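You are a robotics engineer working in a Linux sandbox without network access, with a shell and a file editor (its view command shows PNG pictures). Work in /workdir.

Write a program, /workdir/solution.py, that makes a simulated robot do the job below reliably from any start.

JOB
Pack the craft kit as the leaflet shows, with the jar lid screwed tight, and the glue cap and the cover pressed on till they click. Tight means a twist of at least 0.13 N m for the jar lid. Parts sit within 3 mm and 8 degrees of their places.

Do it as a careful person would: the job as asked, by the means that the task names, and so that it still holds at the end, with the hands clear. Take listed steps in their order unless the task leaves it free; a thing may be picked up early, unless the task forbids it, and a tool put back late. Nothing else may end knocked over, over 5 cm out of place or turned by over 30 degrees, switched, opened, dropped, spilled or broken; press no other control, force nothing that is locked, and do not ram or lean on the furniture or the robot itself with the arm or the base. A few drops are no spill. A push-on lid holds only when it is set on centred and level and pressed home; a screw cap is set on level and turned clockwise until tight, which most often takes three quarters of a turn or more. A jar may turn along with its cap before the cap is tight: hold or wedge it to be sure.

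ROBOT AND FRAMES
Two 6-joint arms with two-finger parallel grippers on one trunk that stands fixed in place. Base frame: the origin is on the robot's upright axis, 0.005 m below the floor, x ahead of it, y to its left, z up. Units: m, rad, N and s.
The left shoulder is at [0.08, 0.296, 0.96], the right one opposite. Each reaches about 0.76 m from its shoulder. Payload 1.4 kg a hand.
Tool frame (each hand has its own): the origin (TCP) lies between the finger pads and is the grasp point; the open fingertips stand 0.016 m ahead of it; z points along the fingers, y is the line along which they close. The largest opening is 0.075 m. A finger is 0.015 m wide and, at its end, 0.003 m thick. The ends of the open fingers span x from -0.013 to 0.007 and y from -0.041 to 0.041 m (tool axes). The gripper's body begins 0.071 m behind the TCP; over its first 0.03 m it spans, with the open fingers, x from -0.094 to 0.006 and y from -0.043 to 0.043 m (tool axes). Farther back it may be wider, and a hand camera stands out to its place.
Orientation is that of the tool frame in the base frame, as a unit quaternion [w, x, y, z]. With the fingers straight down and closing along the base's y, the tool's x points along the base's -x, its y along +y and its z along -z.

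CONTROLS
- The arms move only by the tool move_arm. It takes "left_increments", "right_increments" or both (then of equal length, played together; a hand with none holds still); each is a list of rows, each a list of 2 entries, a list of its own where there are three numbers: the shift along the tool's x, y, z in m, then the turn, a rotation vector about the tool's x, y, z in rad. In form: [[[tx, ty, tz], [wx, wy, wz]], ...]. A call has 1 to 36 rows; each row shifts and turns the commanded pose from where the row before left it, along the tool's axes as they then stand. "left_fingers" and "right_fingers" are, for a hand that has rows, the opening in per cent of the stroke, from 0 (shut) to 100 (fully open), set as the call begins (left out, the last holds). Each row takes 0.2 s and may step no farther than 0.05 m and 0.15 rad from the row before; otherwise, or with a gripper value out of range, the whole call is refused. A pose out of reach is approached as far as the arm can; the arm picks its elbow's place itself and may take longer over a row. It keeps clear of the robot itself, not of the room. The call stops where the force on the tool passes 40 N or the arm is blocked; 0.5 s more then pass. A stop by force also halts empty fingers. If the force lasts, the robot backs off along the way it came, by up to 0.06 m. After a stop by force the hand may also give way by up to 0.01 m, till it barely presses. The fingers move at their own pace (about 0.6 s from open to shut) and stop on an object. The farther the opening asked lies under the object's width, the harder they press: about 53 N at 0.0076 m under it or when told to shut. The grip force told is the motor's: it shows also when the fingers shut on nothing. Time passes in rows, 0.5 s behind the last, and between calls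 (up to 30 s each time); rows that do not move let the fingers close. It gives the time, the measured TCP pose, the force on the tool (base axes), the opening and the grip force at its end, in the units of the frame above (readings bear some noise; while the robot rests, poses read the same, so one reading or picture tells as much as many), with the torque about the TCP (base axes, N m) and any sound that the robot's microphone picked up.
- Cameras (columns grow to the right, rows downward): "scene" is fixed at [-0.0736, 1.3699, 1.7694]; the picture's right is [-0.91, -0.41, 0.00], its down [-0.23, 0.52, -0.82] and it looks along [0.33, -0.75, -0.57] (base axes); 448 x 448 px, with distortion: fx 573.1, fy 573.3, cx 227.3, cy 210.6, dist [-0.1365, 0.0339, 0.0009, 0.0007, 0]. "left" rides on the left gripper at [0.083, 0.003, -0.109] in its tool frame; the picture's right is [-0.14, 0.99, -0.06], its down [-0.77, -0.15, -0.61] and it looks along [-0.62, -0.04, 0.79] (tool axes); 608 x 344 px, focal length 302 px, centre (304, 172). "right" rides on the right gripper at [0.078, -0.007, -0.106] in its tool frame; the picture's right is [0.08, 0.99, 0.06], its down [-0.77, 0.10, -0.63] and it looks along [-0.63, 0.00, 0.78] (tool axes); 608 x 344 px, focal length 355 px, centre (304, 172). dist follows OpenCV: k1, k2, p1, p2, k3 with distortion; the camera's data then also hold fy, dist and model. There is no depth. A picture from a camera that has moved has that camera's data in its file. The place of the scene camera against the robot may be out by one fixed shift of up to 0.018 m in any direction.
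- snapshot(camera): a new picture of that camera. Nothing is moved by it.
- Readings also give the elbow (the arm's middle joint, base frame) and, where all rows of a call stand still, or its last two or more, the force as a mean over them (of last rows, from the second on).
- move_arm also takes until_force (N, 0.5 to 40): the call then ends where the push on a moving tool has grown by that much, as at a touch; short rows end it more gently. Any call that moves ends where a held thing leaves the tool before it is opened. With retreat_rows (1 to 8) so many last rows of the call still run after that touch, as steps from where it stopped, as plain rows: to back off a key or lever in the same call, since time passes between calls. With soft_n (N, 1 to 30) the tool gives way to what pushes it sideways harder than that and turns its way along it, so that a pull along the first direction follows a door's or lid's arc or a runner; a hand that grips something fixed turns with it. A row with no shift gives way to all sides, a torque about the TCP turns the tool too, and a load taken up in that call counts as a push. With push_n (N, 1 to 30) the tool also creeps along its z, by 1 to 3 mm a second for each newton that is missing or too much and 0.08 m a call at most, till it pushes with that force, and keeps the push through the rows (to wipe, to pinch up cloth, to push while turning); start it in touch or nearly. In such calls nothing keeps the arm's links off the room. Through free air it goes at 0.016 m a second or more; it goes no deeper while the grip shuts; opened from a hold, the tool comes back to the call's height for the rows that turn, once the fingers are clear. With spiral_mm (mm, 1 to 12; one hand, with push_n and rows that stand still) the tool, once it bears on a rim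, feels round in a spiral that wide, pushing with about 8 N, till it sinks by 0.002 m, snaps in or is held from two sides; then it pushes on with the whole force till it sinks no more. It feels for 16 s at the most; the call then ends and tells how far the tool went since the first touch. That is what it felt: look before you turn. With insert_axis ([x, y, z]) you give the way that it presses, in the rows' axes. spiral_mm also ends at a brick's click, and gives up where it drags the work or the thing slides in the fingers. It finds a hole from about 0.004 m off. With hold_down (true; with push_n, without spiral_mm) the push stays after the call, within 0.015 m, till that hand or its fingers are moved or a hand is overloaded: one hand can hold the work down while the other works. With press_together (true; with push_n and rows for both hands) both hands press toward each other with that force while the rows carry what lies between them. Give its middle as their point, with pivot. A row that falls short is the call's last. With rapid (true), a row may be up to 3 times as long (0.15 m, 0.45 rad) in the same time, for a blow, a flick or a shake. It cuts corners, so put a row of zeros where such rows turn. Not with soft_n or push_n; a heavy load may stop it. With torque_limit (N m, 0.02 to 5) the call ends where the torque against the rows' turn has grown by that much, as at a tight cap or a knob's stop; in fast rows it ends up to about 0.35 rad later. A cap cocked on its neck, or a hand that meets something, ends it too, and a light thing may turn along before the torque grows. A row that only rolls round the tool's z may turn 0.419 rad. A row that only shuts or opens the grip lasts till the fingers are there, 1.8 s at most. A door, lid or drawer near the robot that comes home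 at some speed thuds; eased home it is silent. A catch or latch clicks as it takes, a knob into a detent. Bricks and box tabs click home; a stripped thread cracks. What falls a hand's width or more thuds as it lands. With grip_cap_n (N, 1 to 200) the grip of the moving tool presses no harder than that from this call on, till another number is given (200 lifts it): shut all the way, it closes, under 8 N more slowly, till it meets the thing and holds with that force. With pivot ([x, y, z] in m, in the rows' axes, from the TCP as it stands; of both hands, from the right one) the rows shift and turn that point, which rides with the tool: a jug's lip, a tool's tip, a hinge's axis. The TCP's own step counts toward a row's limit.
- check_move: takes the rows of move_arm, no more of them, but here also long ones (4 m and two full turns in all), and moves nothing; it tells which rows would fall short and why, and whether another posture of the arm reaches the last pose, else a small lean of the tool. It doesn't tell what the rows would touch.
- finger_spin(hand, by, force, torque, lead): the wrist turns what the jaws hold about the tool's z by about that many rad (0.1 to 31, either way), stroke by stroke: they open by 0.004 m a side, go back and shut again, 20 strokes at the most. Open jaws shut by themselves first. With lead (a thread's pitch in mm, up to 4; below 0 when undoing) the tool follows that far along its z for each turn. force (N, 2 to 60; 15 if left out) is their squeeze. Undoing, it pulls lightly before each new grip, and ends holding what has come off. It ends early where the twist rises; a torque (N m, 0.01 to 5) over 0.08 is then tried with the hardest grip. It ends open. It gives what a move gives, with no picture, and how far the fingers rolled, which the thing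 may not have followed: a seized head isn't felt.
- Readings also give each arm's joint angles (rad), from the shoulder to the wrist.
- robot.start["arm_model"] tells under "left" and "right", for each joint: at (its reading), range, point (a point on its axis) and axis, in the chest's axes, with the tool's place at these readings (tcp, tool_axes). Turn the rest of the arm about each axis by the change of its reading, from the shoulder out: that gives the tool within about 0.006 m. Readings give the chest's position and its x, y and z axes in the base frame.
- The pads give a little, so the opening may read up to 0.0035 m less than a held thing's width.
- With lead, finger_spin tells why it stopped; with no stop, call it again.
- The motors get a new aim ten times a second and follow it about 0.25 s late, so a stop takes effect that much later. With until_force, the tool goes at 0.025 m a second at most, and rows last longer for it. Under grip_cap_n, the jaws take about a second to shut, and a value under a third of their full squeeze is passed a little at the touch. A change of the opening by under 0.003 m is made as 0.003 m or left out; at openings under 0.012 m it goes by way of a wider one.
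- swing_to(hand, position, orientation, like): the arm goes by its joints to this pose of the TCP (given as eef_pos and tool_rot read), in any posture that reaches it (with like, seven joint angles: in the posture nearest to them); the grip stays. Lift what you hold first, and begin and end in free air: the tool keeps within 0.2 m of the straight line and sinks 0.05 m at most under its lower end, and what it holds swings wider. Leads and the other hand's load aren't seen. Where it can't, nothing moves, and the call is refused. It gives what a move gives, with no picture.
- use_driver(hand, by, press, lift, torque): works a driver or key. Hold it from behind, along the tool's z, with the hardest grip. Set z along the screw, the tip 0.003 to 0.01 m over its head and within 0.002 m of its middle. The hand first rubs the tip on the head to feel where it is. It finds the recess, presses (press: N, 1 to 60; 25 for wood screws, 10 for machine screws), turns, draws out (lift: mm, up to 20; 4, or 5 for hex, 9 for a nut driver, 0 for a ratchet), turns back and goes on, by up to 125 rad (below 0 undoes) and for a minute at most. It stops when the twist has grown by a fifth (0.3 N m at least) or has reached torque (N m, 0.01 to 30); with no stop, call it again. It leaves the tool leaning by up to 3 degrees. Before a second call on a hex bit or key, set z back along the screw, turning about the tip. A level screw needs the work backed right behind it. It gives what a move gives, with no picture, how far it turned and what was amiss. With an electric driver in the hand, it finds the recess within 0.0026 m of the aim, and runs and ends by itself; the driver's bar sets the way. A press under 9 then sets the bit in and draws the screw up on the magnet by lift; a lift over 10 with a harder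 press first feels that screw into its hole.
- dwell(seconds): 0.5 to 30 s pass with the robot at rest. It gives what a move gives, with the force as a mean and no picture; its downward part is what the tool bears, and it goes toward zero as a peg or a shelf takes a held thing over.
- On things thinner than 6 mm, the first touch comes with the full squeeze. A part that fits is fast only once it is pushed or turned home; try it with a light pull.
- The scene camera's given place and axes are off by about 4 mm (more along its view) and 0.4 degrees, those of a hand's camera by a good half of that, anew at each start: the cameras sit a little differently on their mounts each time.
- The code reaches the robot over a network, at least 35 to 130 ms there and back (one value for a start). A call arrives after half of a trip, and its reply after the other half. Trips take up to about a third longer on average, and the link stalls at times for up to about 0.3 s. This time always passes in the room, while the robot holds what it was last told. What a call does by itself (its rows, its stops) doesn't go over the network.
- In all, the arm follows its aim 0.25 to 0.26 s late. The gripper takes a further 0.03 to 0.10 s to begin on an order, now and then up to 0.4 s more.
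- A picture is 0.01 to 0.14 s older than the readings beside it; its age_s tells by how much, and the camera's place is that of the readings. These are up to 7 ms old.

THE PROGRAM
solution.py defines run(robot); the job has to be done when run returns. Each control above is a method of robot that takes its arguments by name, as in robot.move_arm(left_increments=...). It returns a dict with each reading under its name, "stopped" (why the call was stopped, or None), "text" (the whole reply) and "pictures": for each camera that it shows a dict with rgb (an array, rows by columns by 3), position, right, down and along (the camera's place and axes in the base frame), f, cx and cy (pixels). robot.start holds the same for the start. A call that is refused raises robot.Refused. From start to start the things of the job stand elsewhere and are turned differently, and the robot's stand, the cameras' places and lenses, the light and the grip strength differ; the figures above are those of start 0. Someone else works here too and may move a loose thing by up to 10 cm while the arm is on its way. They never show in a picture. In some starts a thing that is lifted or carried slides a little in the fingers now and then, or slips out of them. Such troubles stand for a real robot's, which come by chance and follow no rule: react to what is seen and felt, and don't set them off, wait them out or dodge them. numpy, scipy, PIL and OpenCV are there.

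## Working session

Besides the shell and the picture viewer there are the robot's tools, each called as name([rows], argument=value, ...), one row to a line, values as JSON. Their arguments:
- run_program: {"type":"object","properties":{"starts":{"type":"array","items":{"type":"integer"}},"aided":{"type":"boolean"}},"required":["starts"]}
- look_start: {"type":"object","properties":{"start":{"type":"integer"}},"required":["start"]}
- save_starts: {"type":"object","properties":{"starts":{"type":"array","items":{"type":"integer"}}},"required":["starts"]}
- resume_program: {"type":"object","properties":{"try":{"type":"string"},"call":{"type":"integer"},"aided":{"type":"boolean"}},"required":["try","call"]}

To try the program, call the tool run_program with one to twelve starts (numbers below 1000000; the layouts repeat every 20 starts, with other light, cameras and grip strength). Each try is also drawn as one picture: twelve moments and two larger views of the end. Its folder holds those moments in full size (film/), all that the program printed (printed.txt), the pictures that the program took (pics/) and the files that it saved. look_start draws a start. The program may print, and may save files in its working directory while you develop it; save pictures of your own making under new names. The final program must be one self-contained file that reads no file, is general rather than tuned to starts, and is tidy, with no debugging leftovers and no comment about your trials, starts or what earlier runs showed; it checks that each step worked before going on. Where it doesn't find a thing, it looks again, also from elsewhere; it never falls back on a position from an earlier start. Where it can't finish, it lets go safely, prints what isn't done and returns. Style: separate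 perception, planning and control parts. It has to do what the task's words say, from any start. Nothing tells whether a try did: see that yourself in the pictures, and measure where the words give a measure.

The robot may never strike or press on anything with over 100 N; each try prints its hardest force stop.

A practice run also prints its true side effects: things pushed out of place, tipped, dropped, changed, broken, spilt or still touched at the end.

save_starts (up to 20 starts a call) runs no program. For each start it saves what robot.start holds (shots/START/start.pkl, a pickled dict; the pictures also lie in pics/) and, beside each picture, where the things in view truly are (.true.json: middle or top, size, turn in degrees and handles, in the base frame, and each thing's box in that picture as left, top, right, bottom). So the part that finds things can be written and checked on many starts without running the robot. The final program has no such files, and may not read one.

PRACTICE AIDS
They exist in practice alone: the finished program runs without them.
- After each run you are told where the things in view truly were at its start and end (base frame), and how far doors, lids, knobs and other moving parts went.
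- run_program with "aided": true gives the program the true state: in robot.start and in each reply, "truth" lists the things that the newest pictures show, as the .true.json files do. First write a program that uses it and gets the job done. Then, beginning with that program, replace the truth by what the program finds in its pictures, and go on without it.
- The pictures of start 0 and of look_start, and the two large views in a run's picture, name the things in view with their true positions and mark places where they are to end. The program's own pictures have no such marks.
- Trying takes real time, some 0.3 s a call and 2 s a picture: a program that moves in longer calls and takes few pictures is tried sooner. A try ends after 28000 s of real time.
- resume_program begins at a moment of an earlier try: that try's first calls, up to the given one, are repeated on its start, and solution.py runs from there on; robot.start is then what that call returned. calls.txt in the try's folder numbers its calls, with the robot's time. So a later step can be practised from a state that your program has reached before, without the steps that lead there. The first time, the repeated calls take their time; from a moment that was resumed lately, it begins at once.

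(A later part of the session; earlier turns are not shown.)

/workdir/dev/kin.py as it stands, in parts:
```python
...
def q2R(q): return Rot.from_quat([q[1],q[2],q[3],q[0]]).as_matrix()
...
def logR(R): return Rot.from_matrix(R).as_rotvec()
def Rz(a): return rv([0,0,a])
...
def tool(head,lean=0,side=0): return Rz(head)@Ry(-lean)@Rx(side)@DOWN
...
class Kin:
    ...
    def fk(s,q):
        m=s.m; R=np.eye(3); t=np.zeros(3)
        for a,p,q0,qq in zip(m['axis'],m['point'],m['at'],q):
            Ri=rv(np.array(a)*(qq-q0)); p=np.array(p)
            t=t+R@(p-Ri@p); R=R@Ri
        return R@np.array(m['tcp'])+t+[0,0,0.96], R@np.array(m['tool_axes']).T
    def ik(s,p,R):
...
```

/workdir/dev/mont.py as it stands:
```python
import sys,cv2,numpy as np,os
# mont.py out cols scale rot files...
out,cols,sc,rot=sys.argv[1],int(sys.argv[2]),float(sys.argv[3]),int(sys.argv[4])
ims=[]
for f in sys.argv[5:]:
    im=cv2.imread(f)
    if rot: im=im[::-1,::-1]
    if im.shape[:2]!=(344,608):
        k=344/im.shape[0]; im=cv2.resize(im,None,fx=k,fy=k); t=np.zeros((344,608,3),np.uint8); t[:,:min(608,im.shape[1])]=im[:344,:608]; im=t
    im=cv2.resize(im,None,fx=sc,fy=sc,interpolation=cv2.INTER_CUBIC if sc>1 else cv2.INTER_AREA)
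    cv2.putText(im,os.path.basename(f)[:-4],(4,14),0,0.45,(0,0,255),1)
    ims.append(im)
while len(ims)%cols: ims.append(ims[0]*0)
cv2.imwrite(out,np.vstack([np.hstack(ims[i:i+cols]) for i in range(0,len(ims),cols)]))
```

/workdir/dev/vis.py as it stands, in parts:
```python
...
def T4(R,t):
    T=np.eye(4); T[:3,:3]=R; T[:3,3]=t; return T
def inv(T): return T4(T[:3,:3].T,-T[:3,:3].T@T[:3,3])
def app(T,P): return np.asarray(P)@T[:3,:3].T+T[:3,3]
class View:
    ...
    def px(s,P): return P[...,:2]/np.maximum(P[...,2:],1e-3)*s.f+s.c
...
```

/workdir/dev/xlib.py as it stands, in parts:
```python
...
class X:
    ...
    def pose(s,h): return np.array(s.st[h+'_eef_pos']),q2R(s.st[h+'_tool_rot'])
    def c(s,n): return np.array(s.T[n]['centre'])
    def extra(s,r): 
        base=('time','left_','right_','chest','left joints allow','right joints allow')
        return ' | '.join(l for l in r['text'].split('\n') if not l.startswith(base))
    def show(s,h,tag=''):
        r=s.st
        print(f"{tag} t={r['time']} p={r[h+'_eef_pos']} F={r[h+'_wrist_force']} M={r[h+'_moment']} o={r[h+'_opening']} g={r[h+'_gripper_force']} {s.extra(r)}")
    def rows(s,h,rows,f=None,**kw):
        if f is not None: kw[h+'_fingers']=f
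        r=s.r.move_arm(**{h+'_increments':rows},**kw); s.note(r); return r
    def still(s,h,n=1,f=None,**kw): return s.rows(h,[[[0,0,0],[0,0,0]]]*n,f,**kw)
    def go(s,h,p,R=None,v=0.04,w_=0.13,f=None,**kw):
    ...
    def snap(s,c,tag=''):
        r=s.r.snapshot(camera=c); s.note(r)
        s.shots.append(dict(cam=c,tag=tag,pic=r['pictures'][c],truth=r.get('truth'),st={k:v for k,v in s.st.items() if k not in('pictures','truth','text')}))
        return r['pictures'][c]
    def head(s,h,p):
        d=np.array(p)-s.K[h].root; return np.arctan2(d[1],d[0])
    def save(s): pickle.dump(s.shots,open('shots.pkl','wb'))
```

run_program(starts=[20], aided=true)

```text
start 20: the program ran to its end; ended at 67 s after 70 calls; force stops 0; side effects: none; picture: runs/007_start20/film.png
truly, at the start (base frame, m): kit base middle [0.588, 0.074, 0.764], turned -92.0 degrees; chalk pastel middle [0.464, 0.04, 0.752], turned -100.0 degrees; chalk pastel middle [0.415, -0.121, 0.752], turned 105.0 degrees; chalk pastel middle [0.414, 0.426, 0.752], turned 4.0 degrees; chalk pastel middle [0.472, 0.243, 0.752], turned -157.0 degrees; glue bottle middle [0.67, 0.228, 0.773], turned 165.0 degrees; glitter jar middle [0.416, 0.175, 0.765], turned -108.0 degrees; yarn spool middle [0.345, 0.202, 0.765], turned -150.0 degrees; sticker roll middle [0.47, -0.014, 0.754], turned 114.0 degrees; stamp block middle [0.578, 0.332, 0.758], turned -127.0 degrees; bottle cap middle [0.363, -0.214, 0.754], turned -15.0 degrees; jar lid middle [0.78, -0.135, 0.75], turned 38.0 degrees; kit cover middle [0.546, -0.215, 0.793], turned -65.0 degrees; jupiter ball middle [0.535, 0.599, 0.78], turned -100.0 degrees; saturn ball middle [0.441, 0.638, 0.774], turned -89.0 degrees
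truly, at the end (base frame, m): kit base middle [0.588, 0.074, 0.764], turned -92.0 degrees; chalk pastel middle [0.464, 0.04, 0.752], turned -100.0 degrees; chalk pastel middle [0.415, -0.121, 0.752], turned 105.0 degrees; chalk pastel middle [0.414, 0.426, 0.752], turned 4.0 degrees; chalk pastel middle [0.472, 0.243, 0.752], turned -157.0 degrees; glue bottle middle [0.67, 0.228, 0.773], turned 165.0 degrees; glitter jar middle [0.416, 0.175, 0.765], turned -108.0 degrees; yarn spool middle [0.345, 0.202, 0.765], turned -150.0 degrees; sticker roll middle [0.47, -0.014, 0.754], turned 114.0 degrees; stamp block middle [0.578, 0.332, 0.758], turned -127.0 degrees; bottle cap middle [0.363, -0.214, 0.754], turned -15.0 degrees; jar lid middle [0.78, -0.135, 0.75], turned 38.0 degrees; kit cover middle [0.514, -0.304, 0.793], turned -65.0 degrees; jupiter ball middle [0.535, 0.599, 0.78], turned -100.0 degrees; saturn ball middle [0.441, 0.638, 0.774], turned -89.0 degrees; leaflet middle [0.849, 0.134, 0.888], turned -85.0 degrees
.2, -1.1, 0.1]
0 -0.5 [-0.5 -0.4  0. ] [2.3, -1.1, 0.2]
0 -1 [-1.3  0.8 -0.9] [4.2, -2.5, -0.2]
0 -1 [-1.7  0.5 -0.1] [3.4, -1.3, -0.3]
0 3 [ 4.3 -1.2  1.6] [-4.4, 2.5, 0.0]
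1 2 [ 0.5  1.  -0.1] [0.7, -0.6, -0.2]
1 1 [-0.8  1.7 -1. ] [4.1, -1.9, 0.1]
1 1 [-0.5  0.7 -0.3] [4.4, -2.3, -0.3]
1 0.5 [-0.1  1.4 -0.1] [3.8, -2.8, 0.8]
1 0.5 [0.4 1.  0. ] [3.7, -2.6, -0.5]
1 -0.5 [0. 0. 0.] [4.4, -2.2, -0.5]
1 -0.5 [-0.2 -0.6  0.1] [0.1, 0.5, -0.3]
1 -0.5 [-0.1 -0.5 -0.2] [-1.6, -0.2, -0.5]
1 -0.5 [0.  0.2 0.2] [2.6, -1.5, -0.7]
1 -1 [ 0.2 -1.5  0.1] [-1.2, 1.1, -0.1]
1 -1 [-0.2 -0.6  0.3] [-2.1, 2.3, -1.5]
1 3 [ 0.2  2.  -0.2] [2.7, -2.4, -0.2]
2 2 [ 0.2 -0.1  0.4] [-1.0, 0.1, -1.4]
2 1 [ 0.2 -0.5  1.2] [1.2, -0.6, -0.4]
2 1 [0.3 0.6 0.2] [-0.6, -0.1, -2.0]
2 0.5 [-0.2  0.   1.7] [3.4, -2.2, -0.4]
2 0.5 [ 0.9 -0.4  1.3] [-2.6, 0.5, -0.8]
2 -0.5 [-0.2  0.1 -0.1] [2.4, -0.5, 0.7]
2 -0.5 [0. 0. 0.] [2.9, -1.1, 0.4]
2 -0.5 [-0.9  0.4 -0.9] [2.0, -0.8, 0.8]
2 -0.5 [0. 0. 0.] [1.6, -1.6, -0.1]
2 -1 [-1.3  0.6 -2. ] [-2.1, 0.5, -0.5]
2 -1 [ 0.5 -0.3 -0.1] [1.2, 0.7, 0.2]
2 3 [ 0.2 -0.1  0.8] [-0.9, 1.0, -2.3]
above t=47.7 p=[0.5646, 0.1151, 0.807] F=[-7.0, 3.2, 1.1] M=[0.02, 0.02, -0.01] o=0.0335 g=0.0 
[-0.4  0.2 -7.8]
touch t=49.0 p=[0.5642, 0.1153, 0.7992] F=[-0.4, -0.1, -1.3] M=[0.0, -0.02, -0.04] o=0.0335 g=0.1 stopped in row 3 (left hand): the force on the tool changed by as much as was asked; the commanded pose now lies on the row's line, as far along as the tool got
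grip t=52.3 p=[0.5642, 0.1158, 0.8025] F=[4.0, -1.3, 0.4] M=[0.0, 0.03, -0.01] o=0.0 g=40.8 
[  3.1 -66.5   3.3]
drag t=54.5 p=[0.5673, 0.0493, 0.8058] F=[-7.2, 3.4, -0.1] M=[-0.02, 0.01, -0.02] o=0.0 g=40.9 
{'name': 'kit base', 'centre': [0.588, 0.074, 0.764], 'size': [0.228, 0.143, 0.039], 'yaw': -92.0, 'tilt': 0, 'foot_top_z': [0.745, 0.784]}
[-0.9  1.1 27.8]
lift t=56.6 p=[0.5664, 0.0504, 0.8336] F=[3.7, -1.4, 0.1] M=[0.0, 0.04, -0.02] o=0.0 g=40.4 
{'name': 'kit base', 'centre': [0.588, 0.074, 0.764], 'size': [0.228, 0.143, 0.039], 'yaw': -92.0, 'tilt': 0, 'foot_top_z': [0.745, 0.784]}
[ -0.6   0.1 -27.7]
cam t=64.3 p=[0.6616, 0.4496, 0.8527] F=[0.2, 0.6, 1.9] M=[-0.04, 0.1, -0.01] o=0.0751 g=0.1 
[ 0.   0.2 -3.5]
cam touch t=65.3 p=[0.6616, 0.4498, 0.8492] F=[3.3, 0.5, -1.9] M=[0.01, -0.04, -0.05] o=0.0751 g=0.1 stopped in row 2 (left hand): the force on the tool changed by as much as was asked; the commanded pose now lies on the row's line, as far along as the tool got
[0.53   0.421  0.8245]
```

```bash
cd /workdir; head -20 runs/007_start20/printed.txt | cut -c1-250; cat > solution.py <<'E'
import sys; sys.path.insert(0,'/workdir/dev')
from xlib import *
def run(robot):
    x=X(robot,True)
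    def sh(h,d,n=1,extra=0,**kw):
        p,R=x.pose(h); x.rows(h,[[(R.T@np.array(d)/n).tolist(),[0,0,0]]]*n+[[[0,0,0],[0,0,0]]]*extra,**kw); return np.round((x.pose(h)[0]-p)*1000,1)
    def down(h,n,F,st=0.003):
        for i in range(n):
            d=sh(h,[0,0,-st],1,2); f=x.st[h+'_wrist_force']; print(' ',d,x.pose(h)[0][2],f,x.extra(x.st))
            if f[2]>F: break
    try:
        z0=0.745
        h='right'; c=x.c('jar lid'); hd=x.head(h,c)
        x.go(h,[0.42,-0.2,0.96],tool(hd,0.3)@Rz(1.9),f=0)
        R=tool(hd,0.92)@Rz(1.9)
        x.go(h,c+[-0.05,-0.01,0.12],R)
        x.go(h,c+[-0.012,-0.002,0.035],R); x.snap(h); x.snap('scene'); x.show(h,'above')
        down(h,12,6); x.snap(h); print(x.c('jar lid'))
        print(sh(h,[-0.03,-0.006,0],6)); x.show(h,'drag'); x.snap(h); print(x.c('jar lid'))
        print(sh(h,[0,0,0.05],3)); x.snap(h); print(x.c('jar lid'))
        x.go(h,c+[-0.12,-0.03,0.16],R)
        x.go(h,[0.42,-0.25,0.96],tool(hd,0.3)@Rz(1.))
        h='left'; b=x.c('kit base'); B=Rz(np.radians(x.T['kit base']['yaw']))
        x.go(h,[0.42,0.1,0.85],tool(-0.4,0.1))
        p=b+B@np.array([-0.0425*.95,-0.026*.95,0]); p[2]=z0+0.05
        R=tool(-0.04,0.4)
        x.go(h,p,R,f=38); x.snap(h); x.show(h,'above')
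        down(h,14,7); x.snap(h)
        sh(h,[0,0,0.003]); x.still(h,2,f=0,grip_cap_n=25); x.show(h,'grip')
        print(sh(h,[0.0,-0.065,0],8)); x.show(h,'drag'); x.snap(h); print(x.T['kit base'])
        print(sh(h,[0.0,0,0.03],4,3)); x.show(h,'lift'); x.snap(h); print(x.T['kit base'])
        print(sh(h,[0.0,0,-0.03],4)); x.still(h,2,f=36); sh(h,[0,0,0.06],3)
        x.go(h,[0.62,0.42,0.85],tool(0.2,0.8),f=100)
        x.go(h,[0.66,0.45,0.82],tool(0.25,1.1),f=100); x.show(h,'cam')
        down(h,15,7,0.004); x.show(h,'cam touch'); print(x.snap(h)['position']); x.snap('scene')
        sh(h,[0,0,0.08],3)
        x.go(h,[0.52,0.42,0.85],tool(0.2,0.2),f=0)
        x.go(h,[0.52,0.42,0.78],tool(0.2,0.2))
        for F in (2,2,10,25):
            x.still(h,8,push_n=F); x.show(h,'push%d'%F)
        print(sh(h,[0,0,0.01],1,2)); x.show(h,'up')
        print(sh(h,[0,0,0.01],1,2)); x.show(h,'up')
        R=x.pose(h)[1]
        x.still(h,10,push_n=3,insert_axis=(R.T@[0,0,-1]).tolist()); x.show(h,'push axis')
        print(sh(h,[0,0,0.05],3,2))
    finally: x.save()
E
```

```text
above t=7.2 p=[0.7731, -0.1346, 0.7944] F=[-8.7, -2.5, 2.6] M=[0.01, -0.13, 0.0] o=0.0 g=37.0 
[ -4.6  -1.2 -15.3]
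touch t=8.7 p=[0.7685, -0.1358, 0.7791] F=[6.4, 1.6, -2.8] M=[0.03, 0.03, 0.0] o=0.0 g=36.9 stopped in row 4 (right hand): the force on the tool changed by as much as was asked; the commanded pose now lies on the row's line, as far along as the tool 
[ 0.78  -0.135  0.75 ]
[-30.9  -5.8   1.9]
drag t=10.6 p=[0.7376, -0.1416, 0.781] F=[8.5, 1.7, -2.9] M=[-0.03, 0.08, -0.04] o=0.0 g=37.1 
[ 0.78  -0.135  0.75 ]
[ 0.6 -0.5 52.4]
[ 0.78  -0.135  0.75 ]
0 2 [ 3.5 -1.2  0. ] [-3.8, 2.3, -0.4]
0 1 [ 1.5 -0.9 -0.5] [-4.0, 1.7, 0.2]
0 1 [ 0.7 -0.2  0.5] [-4.1, 1.5, 0.2]
0 0.5 [ 0.7 -0.5 -0.3] [-4.6, 2.0, 0.1]
0 0.5 [ 0.9  0.8 -0.1] [-3.5, 1.6, 0.0]
0 -0.5 [-0.1  0.   0.1] [-1.4, 0.5, 0.5]
0 -0.5 [-1.1 -0.4 -0.1] [3.8, -1.4, -0.5]
0 -0.5 [-0.6  0.5 -0.8] [2.2, -1.1, 0.1]
0 -0.5 [-0.5 -0.4  0. ] [2.3, -1.1, 0.2]
0 -1 [-1.3  0.8 -0.9] [4.2, -2.5, -0.2]
0 -1 [-1.7  0.5 -0.1] [3.4, -1.3, -0.3]
```

run_program(starts=[20], aided=true)

```text
start 20: the program ran to its end; ended at 90 s after 71 calls; force stops 0; side effects: none; picture: runs/008_start20/film.png
truly, at the start (base frame, m): kit base middle [0.588, 0.074, 0.764], turned -92.0 degrees; chalk pastel middle [0.464, 0.04, 0.752], turned -100.0 degrees; chalk pastel middle [0.415, -0.121, 0.752], turned 105.0 degrees; chalk pastel middle [0.414, 0.426, 0.752], turned 4.0 degrees; chalk pastel middle [0.472, 0.243, 0.752], turned -157.0 degrees; glue bottle middle [0.67, 0.228, 0.773], turned 165.0 degrees; glitter jar middle [0.416, 0.175, 0.765], turned -108.0 degrees; yarn spool middle [0.345, 0.202, 0.765], turned -150.0 degrees; sticker roll middle [0.47, -0.014, 0.754], turned 114.0 degrees; stamp block middle [0.578, 0.332, 0.758], turned -127.0 degrees; bottle cap middle [0.363, -0.214, 0.754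], turned -15.0 degrees; jar lid middle [0.78, -0.135, 0.75], turned 38.0 degrees; kit cover middle [0.546, -0.215, 0.793], turned -65.0 degrees; jupiter ball middle [0.535, 0.599, 0.78], turned -100.0 degrees; saturn ball middle [0.441, 0.638, 0.774], turned -89.0 degrees
truly, at the end (base frame, m): kit base middle [0.587, 0.01, 0.764], turned -96.0 degrees; chalk pastel middle [0.464, 0.04, 0.752], turned -100.0 degrees; chalk pastel middle [0.415, -0.121, 0.752], turned 105.0 degrees; chalk pastel middle [0.414, 0.426, 0.752], turned 4.0 degrees; chalk pastel middle [0.472, 0.243, 0.752], turned -157.0 degrees; glitter jar middle [0.416, 0.175, 0.765], turned -108.0 degrees; yarn spool middle [0.345, 0.202, 0.765], turned -150.0 degrees; sticker roll middle [0.47, -0.014, 0.754], turned 114.0 degrees; jar lid middle [0.761, -0.139, 0.75], turned 37.0 degrees; kit cover middle [0.531, -0.23, 0.793], turned -65.0 degrees; jupiter ball middle [0.535, 0.599, 0.78], turned -100.0 degrees; saturn ball middle [0.441, 0.638, 0.774], turned -89.0 degrees; leaflet middle [0.849, 0.134, 0.888], turned -85.0 degrees
6.9, 3.3, 0.1] M=[0.02, 0.01, -0.02] o=0.0286 g=0.0 
  [ 3.1 -1.2 -1.7] 0.7932 [-2.3, 0.9, 1.0] 
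  [-1.1  0.2 -2.3] 0.7909 [0.3, 0.7, 1.3] 
  [-0.5  0.6 -4. ] 0.7869 [-2.0, -0.1, 1.1] 
  [ 0.  0. -3.] 0.7839 [0.4, -0.1, 1.6] 
  [ 0.4 -0.6 -2.7] 0.7812 [-0.1, 0.3, 1.6] 
  [-0.1  0.5 -3.3] 0.7779 [-1.8, 2.3, 1.8] 
  [ 0.4  0.4 -1.8] 0.7761 [-0.2, -0.2, 2.1] 
  [-0.3 -0.4 -3.5] 0.7726 [0.9, -1.3, 3.9] 
  [ 0.  -0.3 -0.9] 0.7717 [0.5, 1.1, 9.8] 
grip t=44.1 p=[0.5681, 0.115, 0.7723] F=[-7.0, 3.0, 2.4] M=[-0.04, -0.17, 0.03] o=0.0151 g=25.9 
[  0.2 -62.2   0.5]
drag t=46.3 p=[0.5683, 0.0528, 0.7728] F=[-7.6, 5.6, 2.4] M=[-0.06, 0.01, -0.03] o=0.0154 g=26.5 
{'name': 'kit base', 'centre': [0.589, 0.015, 0.764], 'size': [0.228, 0.143, 0.039], 'yaw': -96.0, 'tilt': 0, 'foot_top_z': [0.745, 0.784]}
[-3.7  0.9 22.3]
lift t=48.4 p=[0.5646, 0.0537, 0.7951] F=[5.8, -4.2, -2.4] M=[0.09, 0.05, -0.01] o=0.0151 g=25.7 
{'name': 'kit base', 'centre': [0.583, 0.015, 0.784], 'size': [0.228, 0.143, 0.039], 'yaw': -96.0, 'tilt': 1, 'foot_top_z': [0.762, 0.805]}
[  1.5  -1.4 -22.4]
cam t=56.4 p=[0.6593, 0.4496, 0.8207] F=[-2.5, -0.6, 1.9] M=[-0.02, 0.01, -0.03] o=0.0751 g=0.0 
  [-0.2 -0.2 -4.4] 0.8163 [-1.6, -0.7, 0.4] 
  [ 0.  -0.1 -4.5] 0.8118 [-3.1, 0.6, 1.8] 
  [-0.2  0.2 -4. ] 0.8078 [-1.8, -1.2, 1.0] 
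  [-0.4  0.6 -2.9] 0.8049 [-0.2, -0.4, 2.6] 
  [-0.3 -0.2 -5.9] 0.799 [-1.9, -0.8, 1.9] 
  [ 0.  -0.1 -3.7] 0.7953 [-1.8, -0.5, 1.9] 
  [-0.4  0.7 -3.8] 0.7915 [-1.4, -0.3, 2.0] 
  [-0.2 -0.2 -4.3] 0.7872 [-3.5, -1.2, 1.7] 
  [-0.1  0.2 -4.6] 0.7826 [-3.0, -1.4, 1.9] 
  [-0.5  0.  -3. ] 0.7796 [-3.9, -1.4, 1.7] 
  [ 0.  -0.2 -1.4] 0.7782 [-7.2, -1.6, 8.1] 
cam touch t=69.5 p=[0.657, 0.4503, 0.7782] F=[-7.2, -1.6, 8.1] M=[-0.34, 1.23, -0.02] o=0.0751 g=0.1 
[0.5253 0.4216 0.7547]
push2 t=76.5 p=[0.5198, 0.4194, 0.7736] F=[-2.1, -0.7, 1.5] M=[0.01, 0.03, -0.01] o=0.0 g=10.1 
push2 t=78.7 p=[0.5214, 0.4195, 0.766] F=[-6.2, -3.6, 1.5] M=[0.0, -0.05, 0.02] o=0.0 g=10.6 
push10 t=80.9 p=[0.5217, 0.4198, 0.76] F=[-1.5, 0.9, 11.7] M=[-0.03, 0.1, -0.01] o=0.0 g=10.3 
push25 t=83.1 p=[0.5213, 0.4193, 0.7579] F=[-5.9, -0.6, 25.3] M=[-0.06, 0.07, 0.0] o=0.0 g=9.9 
[0.6 0.1 2.3]
up t=84.3 p=[0.5219, 0.4194, 0.7602] F=[2.7, 0.7, 13.8] M=[-0.01, 0.13, -0.05] o=0.0 g=10.6 
[0.7 0.1 1.9]
up t=85.5 p=[0.5226, 0.4195, 0.7621] F=[4.0, 0.9, 0.9] M=[0.03, 0.06, -0.02] o=0.0 g=10.5 
push axis t=88.1 p=[0.5231, 0.4195, 0.7612] F=[-1.8, 0.1, 5.4] M=[0.01, 0.04, -0.06] o=0.0 g=10.9 
[ 2.5  1.6 44.7]
```

```bash
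cd /workdir; cat runs/008_start20/printed.txt | cut -c1-250 | head -40; python3 dev/mont.py v/a.png 3 0.8 1 $(ls runs/008_start20/pics/*.png | tail -n +4)
```

```text
above t=7.0 p=[0.7749, -0.1349, 0.792] F=[-7.1, -1.2, 3.0] M=[-0.04, -0.06, 0.0] o=0.0 g=37.5 
  [ -5.1  -0.6 -12.7] 0.7793 [3.6, 0.4, -0.7] 
  [ 0.3 -0.2 -1.3] 0.778 [5.7, 1.0, -1.8] 
  [ 0.2  0.1 -0.6] 0.7774 [2.9, 0.8, 0.5] 
  [ 1.1 -0.1 -0.5] 0.7769 [-2.1, -0.6, 1.1] 
  [ 1.   0.5 -0.2] 0.7767 [-5.3, -0.3, 4.5] 
  [ 0.4  0.2 -0.6] 0.7761 [-1.0, -0.8, 2.1] 
  [ 1.2  0.5 -0.2] 0.7759 [-5.1, -1.2, 4.4] 
  [1.3 0.5 0.1] 0.776 [-4.9, -1.1, 5.2] 
  [ 1.4 -0.1 -0.4] 0.7756 [-2.9, -0.4, 3.7] 
  [ 0.4  0.5 -0.7] 0.7749 [-4.2, -1.1, 5.8] 
  [2.  0.2 0.8] 0.7757 [-5.2, -0.9, 6.3] 
[ 0.788 -0.133  0.75 ]
[-29.5  -5.9  -1.6]
drag t=22.2 p=[0.7496, -0.1393, 0.7741] F=[1.5, 1.1, 2.6] M=[0.03, -0.25, -0.08] o=0.0 g=37.3 the right wrist leant on something, up to 9 N
[ 0.765 -0.138  0.75 ]
[-7.5 -1.3 26.5]
[ 0.761 -0.139  0.75 ]
above t=30.6 p=[0.5642, 0.1153, 0.7949] F=[-6.9, 3.3, 0.1] M=[0.02, 0.01, -0.02] o=0.0286 g=0.0 
  [ 3.1 -1.2 -1.7] 0.7932 [-2.3, 0.9, 1.0] 
  [-1.1  0.2 -2.3] 0.7909 [0.3, 0.7, 1.3] 
  [-0.5  0.6 -4. ] 0.7869 [-2.0, -0.1, 1.1] 
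  [ 0.  0. -3.] 0.7839 [0.4, -0.1, 1.6] 
  [ 0.4 -0.6 -2.7] 0.7812 [-0.1, 0.3, 1.6] 
  [-0.1  0.5 -3.3] 0.7779 [-1.8, 2.3, 1.8] 
  [ 0.4  0.4 -1.8] 0.7761 [-0.2, -0.2, 2.1] 
  [-0.3 -0.4 -3.5] 0.7726 [0.9, -1.3, 3.9] 
  [ 0.  -0.3 -0.9] 0.7717 [0.5, 1.1, 9.8] 
grip t=44.1 p=[0.5681, 0.115, 0.7723] F=[-7.0, 3.0, 2.4] M=[-0.04, -0.17, 0.03] o=0.0151 g=25.9 
[  0.2 -62.2   0.5]
drag t=46.3 p=[0.5683, 0.0528, 0.7728] F=[-7.6, 5.6, 2.4] M=[-0.06, 0.01, -0.03] o=0.0154 g=26.5 
{'name': 'kit base', 'centre': [0.589, 0.015, 0.764], 'size': [0.228, 0.143, 0.039], 'yaw': -96.0, 'tilt': 0, 'foot_top_z': [0.745, 0.784]}
[-3.7  0.9 22.3]
lift t=48.4 p=[0.5646, 0.0537, 0.7951] F=[5.8, -4.2, -2.4] M=[0.09, 0.05, -0.01] o=0.0151 g=25.7 
{'name': 'kit base', 'centre': [0.583, 0.015, 0.784], 'size': [0.228, 0.143, 0.039], 'yaw': -96.0, 'tilt': 1, 'foot_top_z': [0.762, 0.805]}
[  1.5  -1.4 -22.4]
cam t=56.4 p=[0.6593, 0.4496, 0.8207] F=[-2.5, -0.6, 1.9] M=[-0.02, 0.01, -0.03] o=0.0751 g=0.0 
  [-0.2 -0.2 -4.4] 0.8163 [-1.6, -0.7, 0.4] 
  [ 0.  -0.1 -4.5] 0.8118 [-3.1, 0.6, 1.8] 
  [-0.2  0.2 -4. ] 0.8078 [-1.8, -1.2, 1.0] 
```

View /workdir/v/a.png

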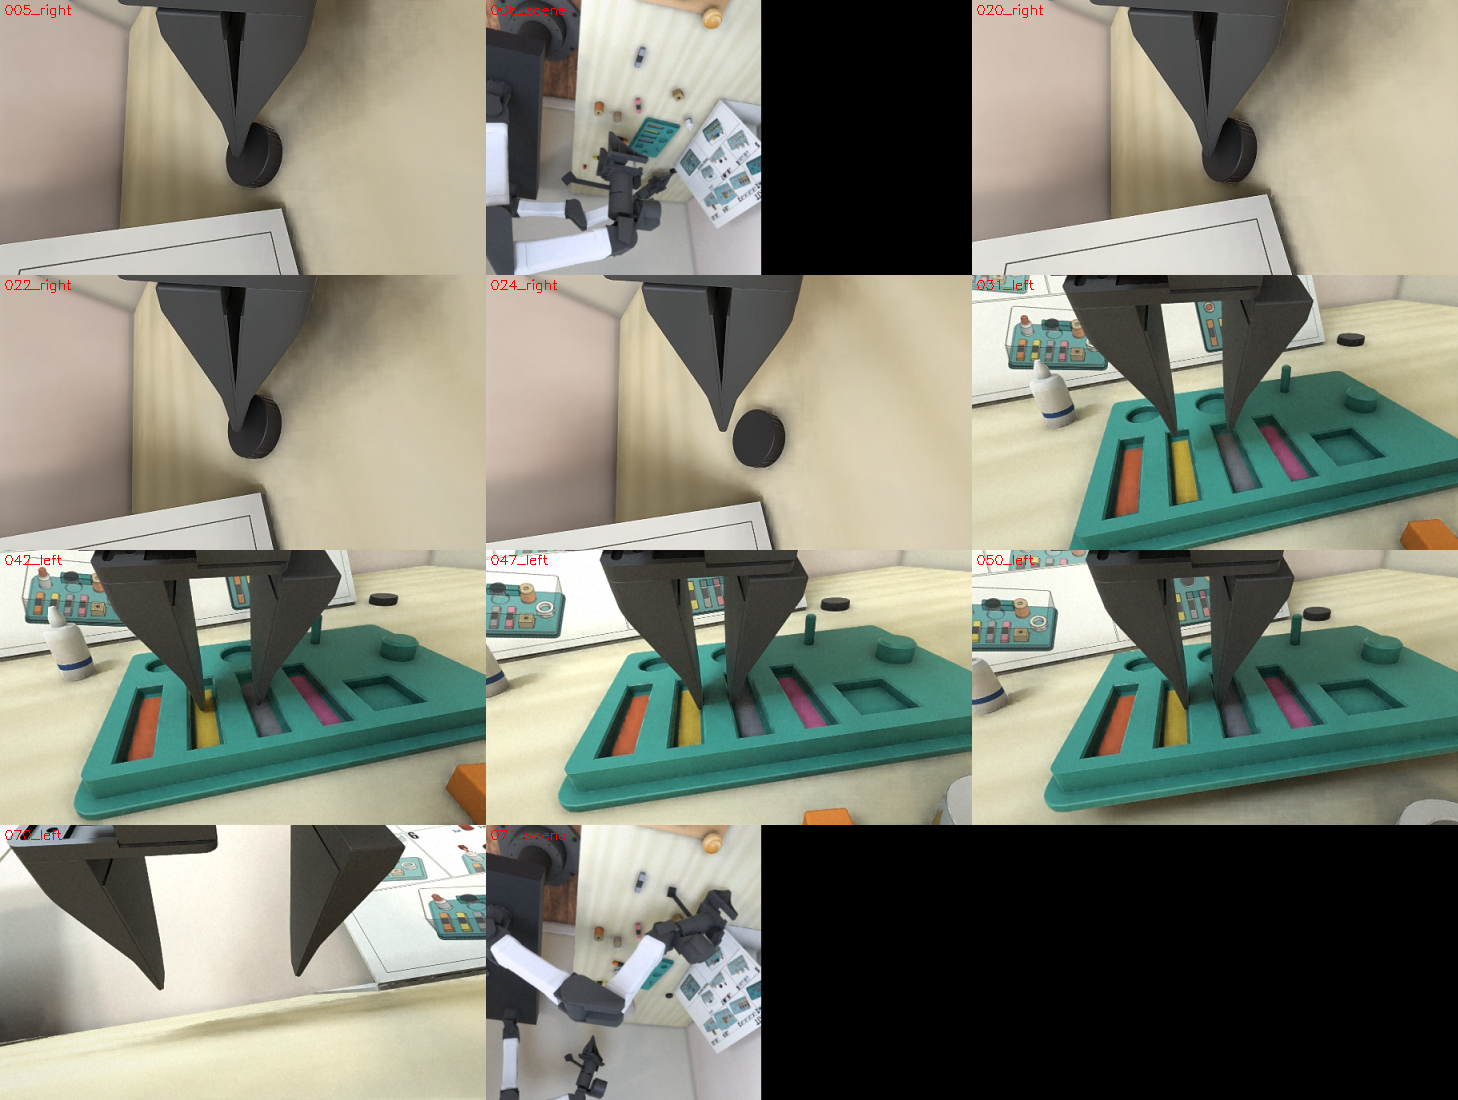

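```bash
cd /workdir; cat > dev/leaf.py <<'E'
import pickle,cv2,numpy as np,os
def load(i): return pickle.load(open(f'shots/{i}/start.pkl','rb'))['pictures']['scene']
def up(p): return cv2.resize(p['rgb'][:,:,::-1],None,fx=3,fy=3,interpolation=cv2.INTER_CUBIC)
ref=up(load(6)); H0=cv2.getPerspectiveTransform(np.float32([[90,14],[276,27],[266,138],[108,127]])*3,np.float32([[0,0],[440,0],[440,330],[0,330]]))
ref=cv2.warpPerspective(ref,H0,(440,330))
sift=cv2.AffineFeature_create(cv2.SIFT_create(),3); k0,d0=sift.detectAndCompute(ref,None)
out=[]
for i in range(20):
    im=up(load(i if i else 40)); k,d=cv2.SIFT_create().detectAndCompute(im,None)
    m=[a for a,b in cv2.BFMatcher().knnMatch(d0,d,k=2) if a.distance<0.8*b.distance]
    H,inl=cv2.findHomography(np.float32([k[a.trainIdx].pt for a in m]),np.float32([k0[a.queryIdx].pt for a in m]),cv2.RANSAC,4,maxIters=20000)
    w=cv2.warpPerspective(im,H,(440,330)).astype(float); w=np.clip(w/np.percentile(w,75,axis=(0,1))*225,0,255).astype(np.uint8); out.append(cv2.resize(w,(360,270)))
cv2.imwrite('v/a.png',np.vstack([np.hstack(out[i:i+5]) for i in range(0,20,5)]))
def ray(i,u):
    p=load(i);K=np.array([[p['f'],0,p['cx']],[0,p['fy'],p['cy']],[0,0,1]]);x=cv2.undistortPoints(np.float32([[u]]),K,np.array(p['dist']))[0,0]
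    return p['position'],x[0]*p['right']+x[1]*p['down']+p['along']
for i,u in[(0,(297,307)),(0,(405,328)),(0,(445,156)),(12,(222,326)),(12,(298,341)),(12,(356,208)),(5,(226,372)),(5,(322,444)),(19,(249,341))]:
    o,d=ray(i,u); print(i,[np.round(o+d*(z-o[2])/d[2],3) for z in (0.86,0.89)])
E
python3 dev/leaf.py
```

```text
0 [array([0.163, 0.447, 0.86 ]), array([0.156, 0.477, 0.89 ])]
0 [array([-0.076,  0.416,  0.86 ]), array([-0.076,  0.447,  0.89 ])]
0 [array([-0.069, -0.43 ,  0.86 ]), array([-0.07 , -0.371,  0.89 ])]
12 [array([0.162, 0.412, 0.86 ]), array([0.149, 0.44 , 0.89 ])]
12 [array([-0.072,  0.38 ,  0.86 ]), array([-0.078,  0.409,  0.89 ])]
12 [array([-0.073, -0.445,  0.86 ]), array([-0.079, -0.394,  0.89 ])]
5 [array([0.174, 0.423, 0.86 ]), array([0.161, 0.442, 0.89 ])]
5 [array([-0.016,  0.45 ,  0.86 ]), array([-0.021,  0.468,  0.89 ])]
19 [array([0.172, 0.429, 0.86 ]), array([0.164, 0.451, 0.89 ])]
```

View /workdir/v/a.png

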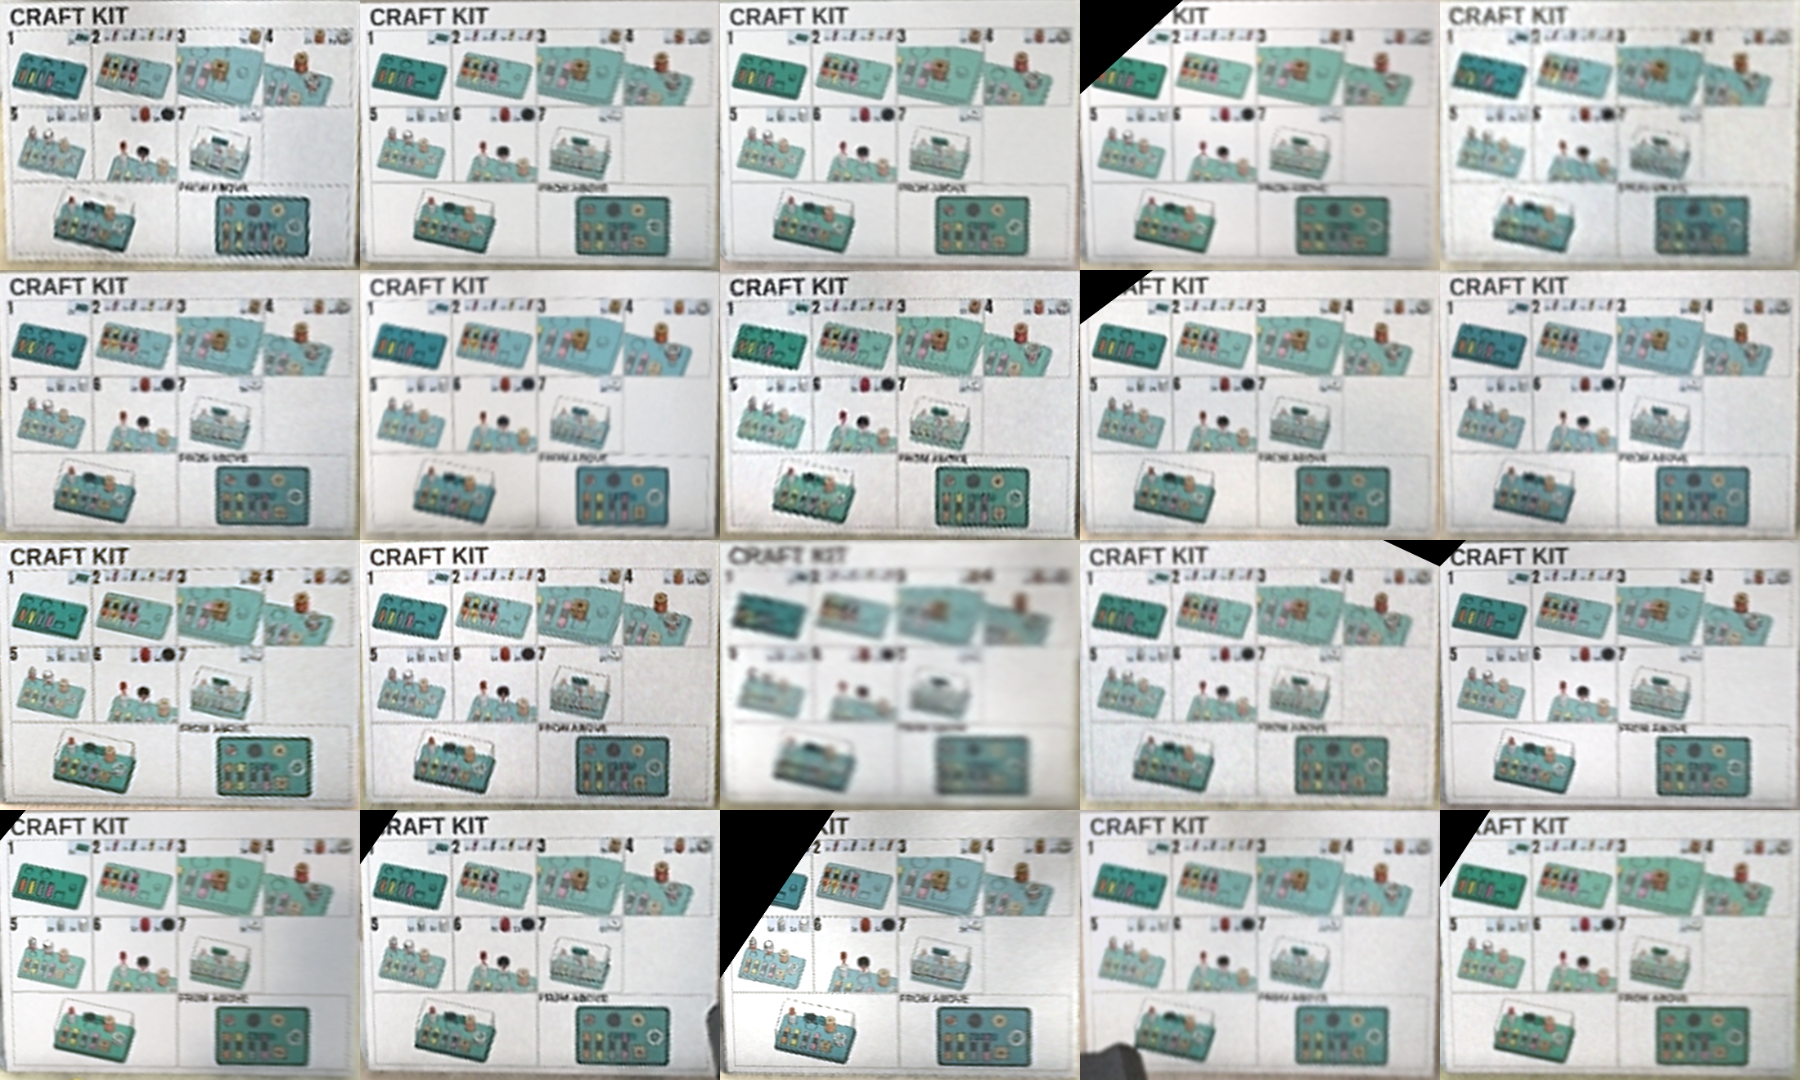

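```bash
cd /workdir; cat >> dev/xlib.py <<'E'
def goq(x,h,q1,f=None,settle=2):
    K=x.K[h]; q0=np.array(x.st[h+'_joint angles']); q1=np.array(q1)
    P=[K.fk(q0+(q1-q0)*s) for s in np.linspace(0,1,11)]
    L=max(max(np.linalg.norm(a[0]-b[0])/0.045,np.linalg.norm(logR(a[1].T@b[1]))/0.14) for a,b in zip(P,P[1:]))*10
    n=int(L)+1; w=np.r_[0.4,np.ones(n),0.5,0.2]; s=np.r_[0,np.cumsum(w)/w.sum()]
    P=[K.fk(q0+(q1-q0)*t) for t in s]
    rows=[[(a[1].T@(b[0]-a[0])).tolist(),logR(a[1].T@b[1]).tolist()] for a,b in zip(P,P[1:])]+[[[0,0,0],[0,0,0]]]*settle
    for i in range(0,len(rows),36):
        r=x.rows(h,rows[i:i+36],f)
        if x.extra(r): print('goq',h,np.round(q1,2),x.extra(r))
        if r['stopped']: break
E
cat > solution.py <<'E'
import sys; sys.path.insert(0,'/workdir/dev')
from xlib import *
def run(robot):
    x=X(robot,True)
    try:
        x.go('right',[0.33,-0.12,0.9],tool(0.0,0.0),f=100)
        for p,R in [([0.36,0.12,0.92],tool(-1.4,0.75)),([0.36,0.12,1.02],tool(-1.4,0.8))]:
            goq(x,'left',x.K['left'].ik(np.array(p),R),f=100); x.snap('left','hand')
        p,R=([0.36,0.10,0.95],tool(-1.45,1.0))
        goq(x,'left',x.K['left'].ik(np.array(p),R),f=100); x.snap('left','hand')
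        x.go('right',[0.33,-0.16,0.9],tool(1.57,0.0),f=100); x.snap('left','hand')
        x.still('right',3,f=0); x.snap('left','hand')
        r=robot.check_move(right_increments=[[[0,0.2,0],[0,0,0]],[[0,0,0.1],[0,0,0]]]); print({k:v for k,v in r.items() if k!='truth'})
        r=robot.check_move(right_increments=[[[0,-0.02,0],[0,0,0]]]*10+[[[0,0,0.01],[0,0,0]]]*10); print({k:v for k,v in r.items() if k!='truth'})
        r=robot.check_move(right_increments=[[[0,0,0.12],[0,0,0]]]+[[[0,-0.01,0],[0,0,0]]]*20); print({k:v for k,v in r.items() if k!='truth'})
        r=robot.check_move(right_increments=[[[0,0,0.02],[0,0,0]]]); print({k:v for k,v in r.items() if k!='truth'})
        r=robot.check_move(right_increments=[[[-0.02,0,0.0],[0,0,0]]]*15); print({k:v for k,v in r.items() if k!='truth'})
    finally: x.save()
E
```

```text
(no output)
```

run_program(starts=[21], aided=true)

```text
start 21: the program ran to its end; ended at 14 s after 16 calls; force stops 0; side effects: none; picture: runs/009_start21/film.png
truly, at the start (base frame, m): kit base middle [0.67, 0.087, 0.75], turned 104.0 degrees; chalk pastel middle [0.457, 0.024, 0.737], turned -156.0 degrees; chalk pastel middle [0.414, -0.068, 0.737], turned -64.0 degrees; chalk pastel middle [0.431, 0.273, 0.737], turned 19.0 degrees; chalk pastel middle [0.641, 0.495, 0.737], turned 26.0 degrees; glue bottle middle [0.595, 0.357, 0.759], turned -99.0 degrees; glitter jar middle [0.58, 0.266, 0.751], turned 36.0 degrees; yarn spool middle [0.401, 0.384, 0.75], turned -160.0 degrees; sticker roll middle [0.504, 0.316, 0.74], turned 36.0 degrees; stamp block middle [0.457, 0.208, 0.743], turned 38.0 degrees; bottle cap middle [0.442, 0.106, 0.74], turned -85.0 degrees; jar lid middle [0.383, -0.127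, 0.736], turned -29.0 degrees; kit cover middle [0.582, -0.214, 0.778], turned 106.0 degrees
truly, at the end (base frame, m): kit base middle [0.67, 0.087, 0.75], turned 104.0 degrees; chalk pastel middle [0.457, 0.024, 0.737], turned -156.0 degrees; chalk pastel middle [0.414, -0.068, 0.737], turned -64.0 degrees; chalk pastel middle [0.431, 0.273, 0.737], turned 19.0 degrees; chalk pastel middle [0.641, 0.495, 0.737], turned 26.0 degrees; glue bottle middle [0.595, 0.357, 0.759], turned -99.0 degrees; glitter jar middle [0.58, 0.266, 0.751], turned 36.0 degrees; yarn spool middle [0.401, 0.384, 0.75], turned -160.0 degrees; sticker roll middle [0.504, 0.316, 0.74], turned 36.0 degrees; stamp block middle [0.457, 0.208, 0.743], turned 38.0 degrees; bottle cap middle [0.442, 0.106, 0.74], turned -85.0 degrees; jar lid middle [0.383, -0.127, 0.736], turned -29.0 degrees; kit cover middle [0.582, -0.214, 0.778], turned 106.0 degrees
{'stopped': None, 'text': "right hand would fall short: row 2 (row 2: the arm would meet the robot's body; short by 0.078 m and 0.0 rad; no clear posture reaches the last pose from here)", 'right hand would fall short': "row 2 (row 2: the arm would meet the robot's body; short by 0.078 m and 0.0 rad; no clear posture reaches the last pose from here)", 'pictures': {}}
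{'stopped': None, 'text': 'right hand would fall short: row 10 (row 10: joint 4 at its end (1 is at the shoulder); short by 0.007 m and 0.0 rad; another posture of the arm reaches the last pose)', 'right hand would fall short': 'row 10 (row 10: joint 4 at its end (1 is at the shoulder); short by 0.007 m and 0.0 rad; another posture of the arm reaches the last pose)', 'pictures': {}}
{'stopped': None, 'text': 'every row is in reach', 'every row is in reach': '', 'pictures': {}}
{'stopped': None, 'text': 'every row is in reach', 'every row is in reach': '', 'pictures': {}}
{'stopped': None, 'text': 'right hand would fall short: row 7, 8, 9, 10, 11, 12, 13, 14, 15 (row 7: the arm would meet the other arm; short by 0.005 m and 0.0 rad; no clear posture reaches the last pose from here)', 'right hand would fall short': 'row 7, 8, 9, 10, 11, 12, 13, 14, 15 (row 7: the arm would meet the other arm; short by 0.005 m and 0.0 rad; no clear posture reaches the last pose from here)', 'pictures': {}}
```

```bash
cd /workdir; cat > dev/hand.py <<'E'
import pickle,sys
sys.path.insert(0,'dev')
from vis import *
S=pickle.load(open('runs/009_start21/shots.pkl','rb'))
out=[]
for i,ax,off in((2,0,0.0375),(3,1,0.0),(4,1,0.0)):
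    s=S[i];v=View(s['pic']);T=T4(q2R(s['st']['right_tool_rot']),s['st']['right_eef_pos'])
    k=2.2;a,z=np.meshgrid((np.arange(int(280*k))/k-140)*1e-3,(np.arange(int(320*k))/k-290)*1e-3)
    P=np.zeros(a.shape+(3,));P[...,ax]=a;P[...,1-ax]=off if ax==0 else -0.044;P[...,2]=z
    u=v.px(app(inv(v.T)@T,P)).astype(np.float32)
    im=cv2.remap(((v.rgb[:,:,::-1]/255.)**0.6*255).astype(np.uint8),u[...,0],u[...,1],cv2.INTER_CUBIC)
    for x in range(-140,140,20):
        for y in range(-280,30,20): cv2.circle(im,(int((x+140)*k),int((y+290)*k)),1+2*(x==0==y),(0,0,255),-1)
    out.append(im)
cv2.imwrite('v/a.png',np.hstack(out))
E
python3 dev/hand.py
```

```text
(no output)
```

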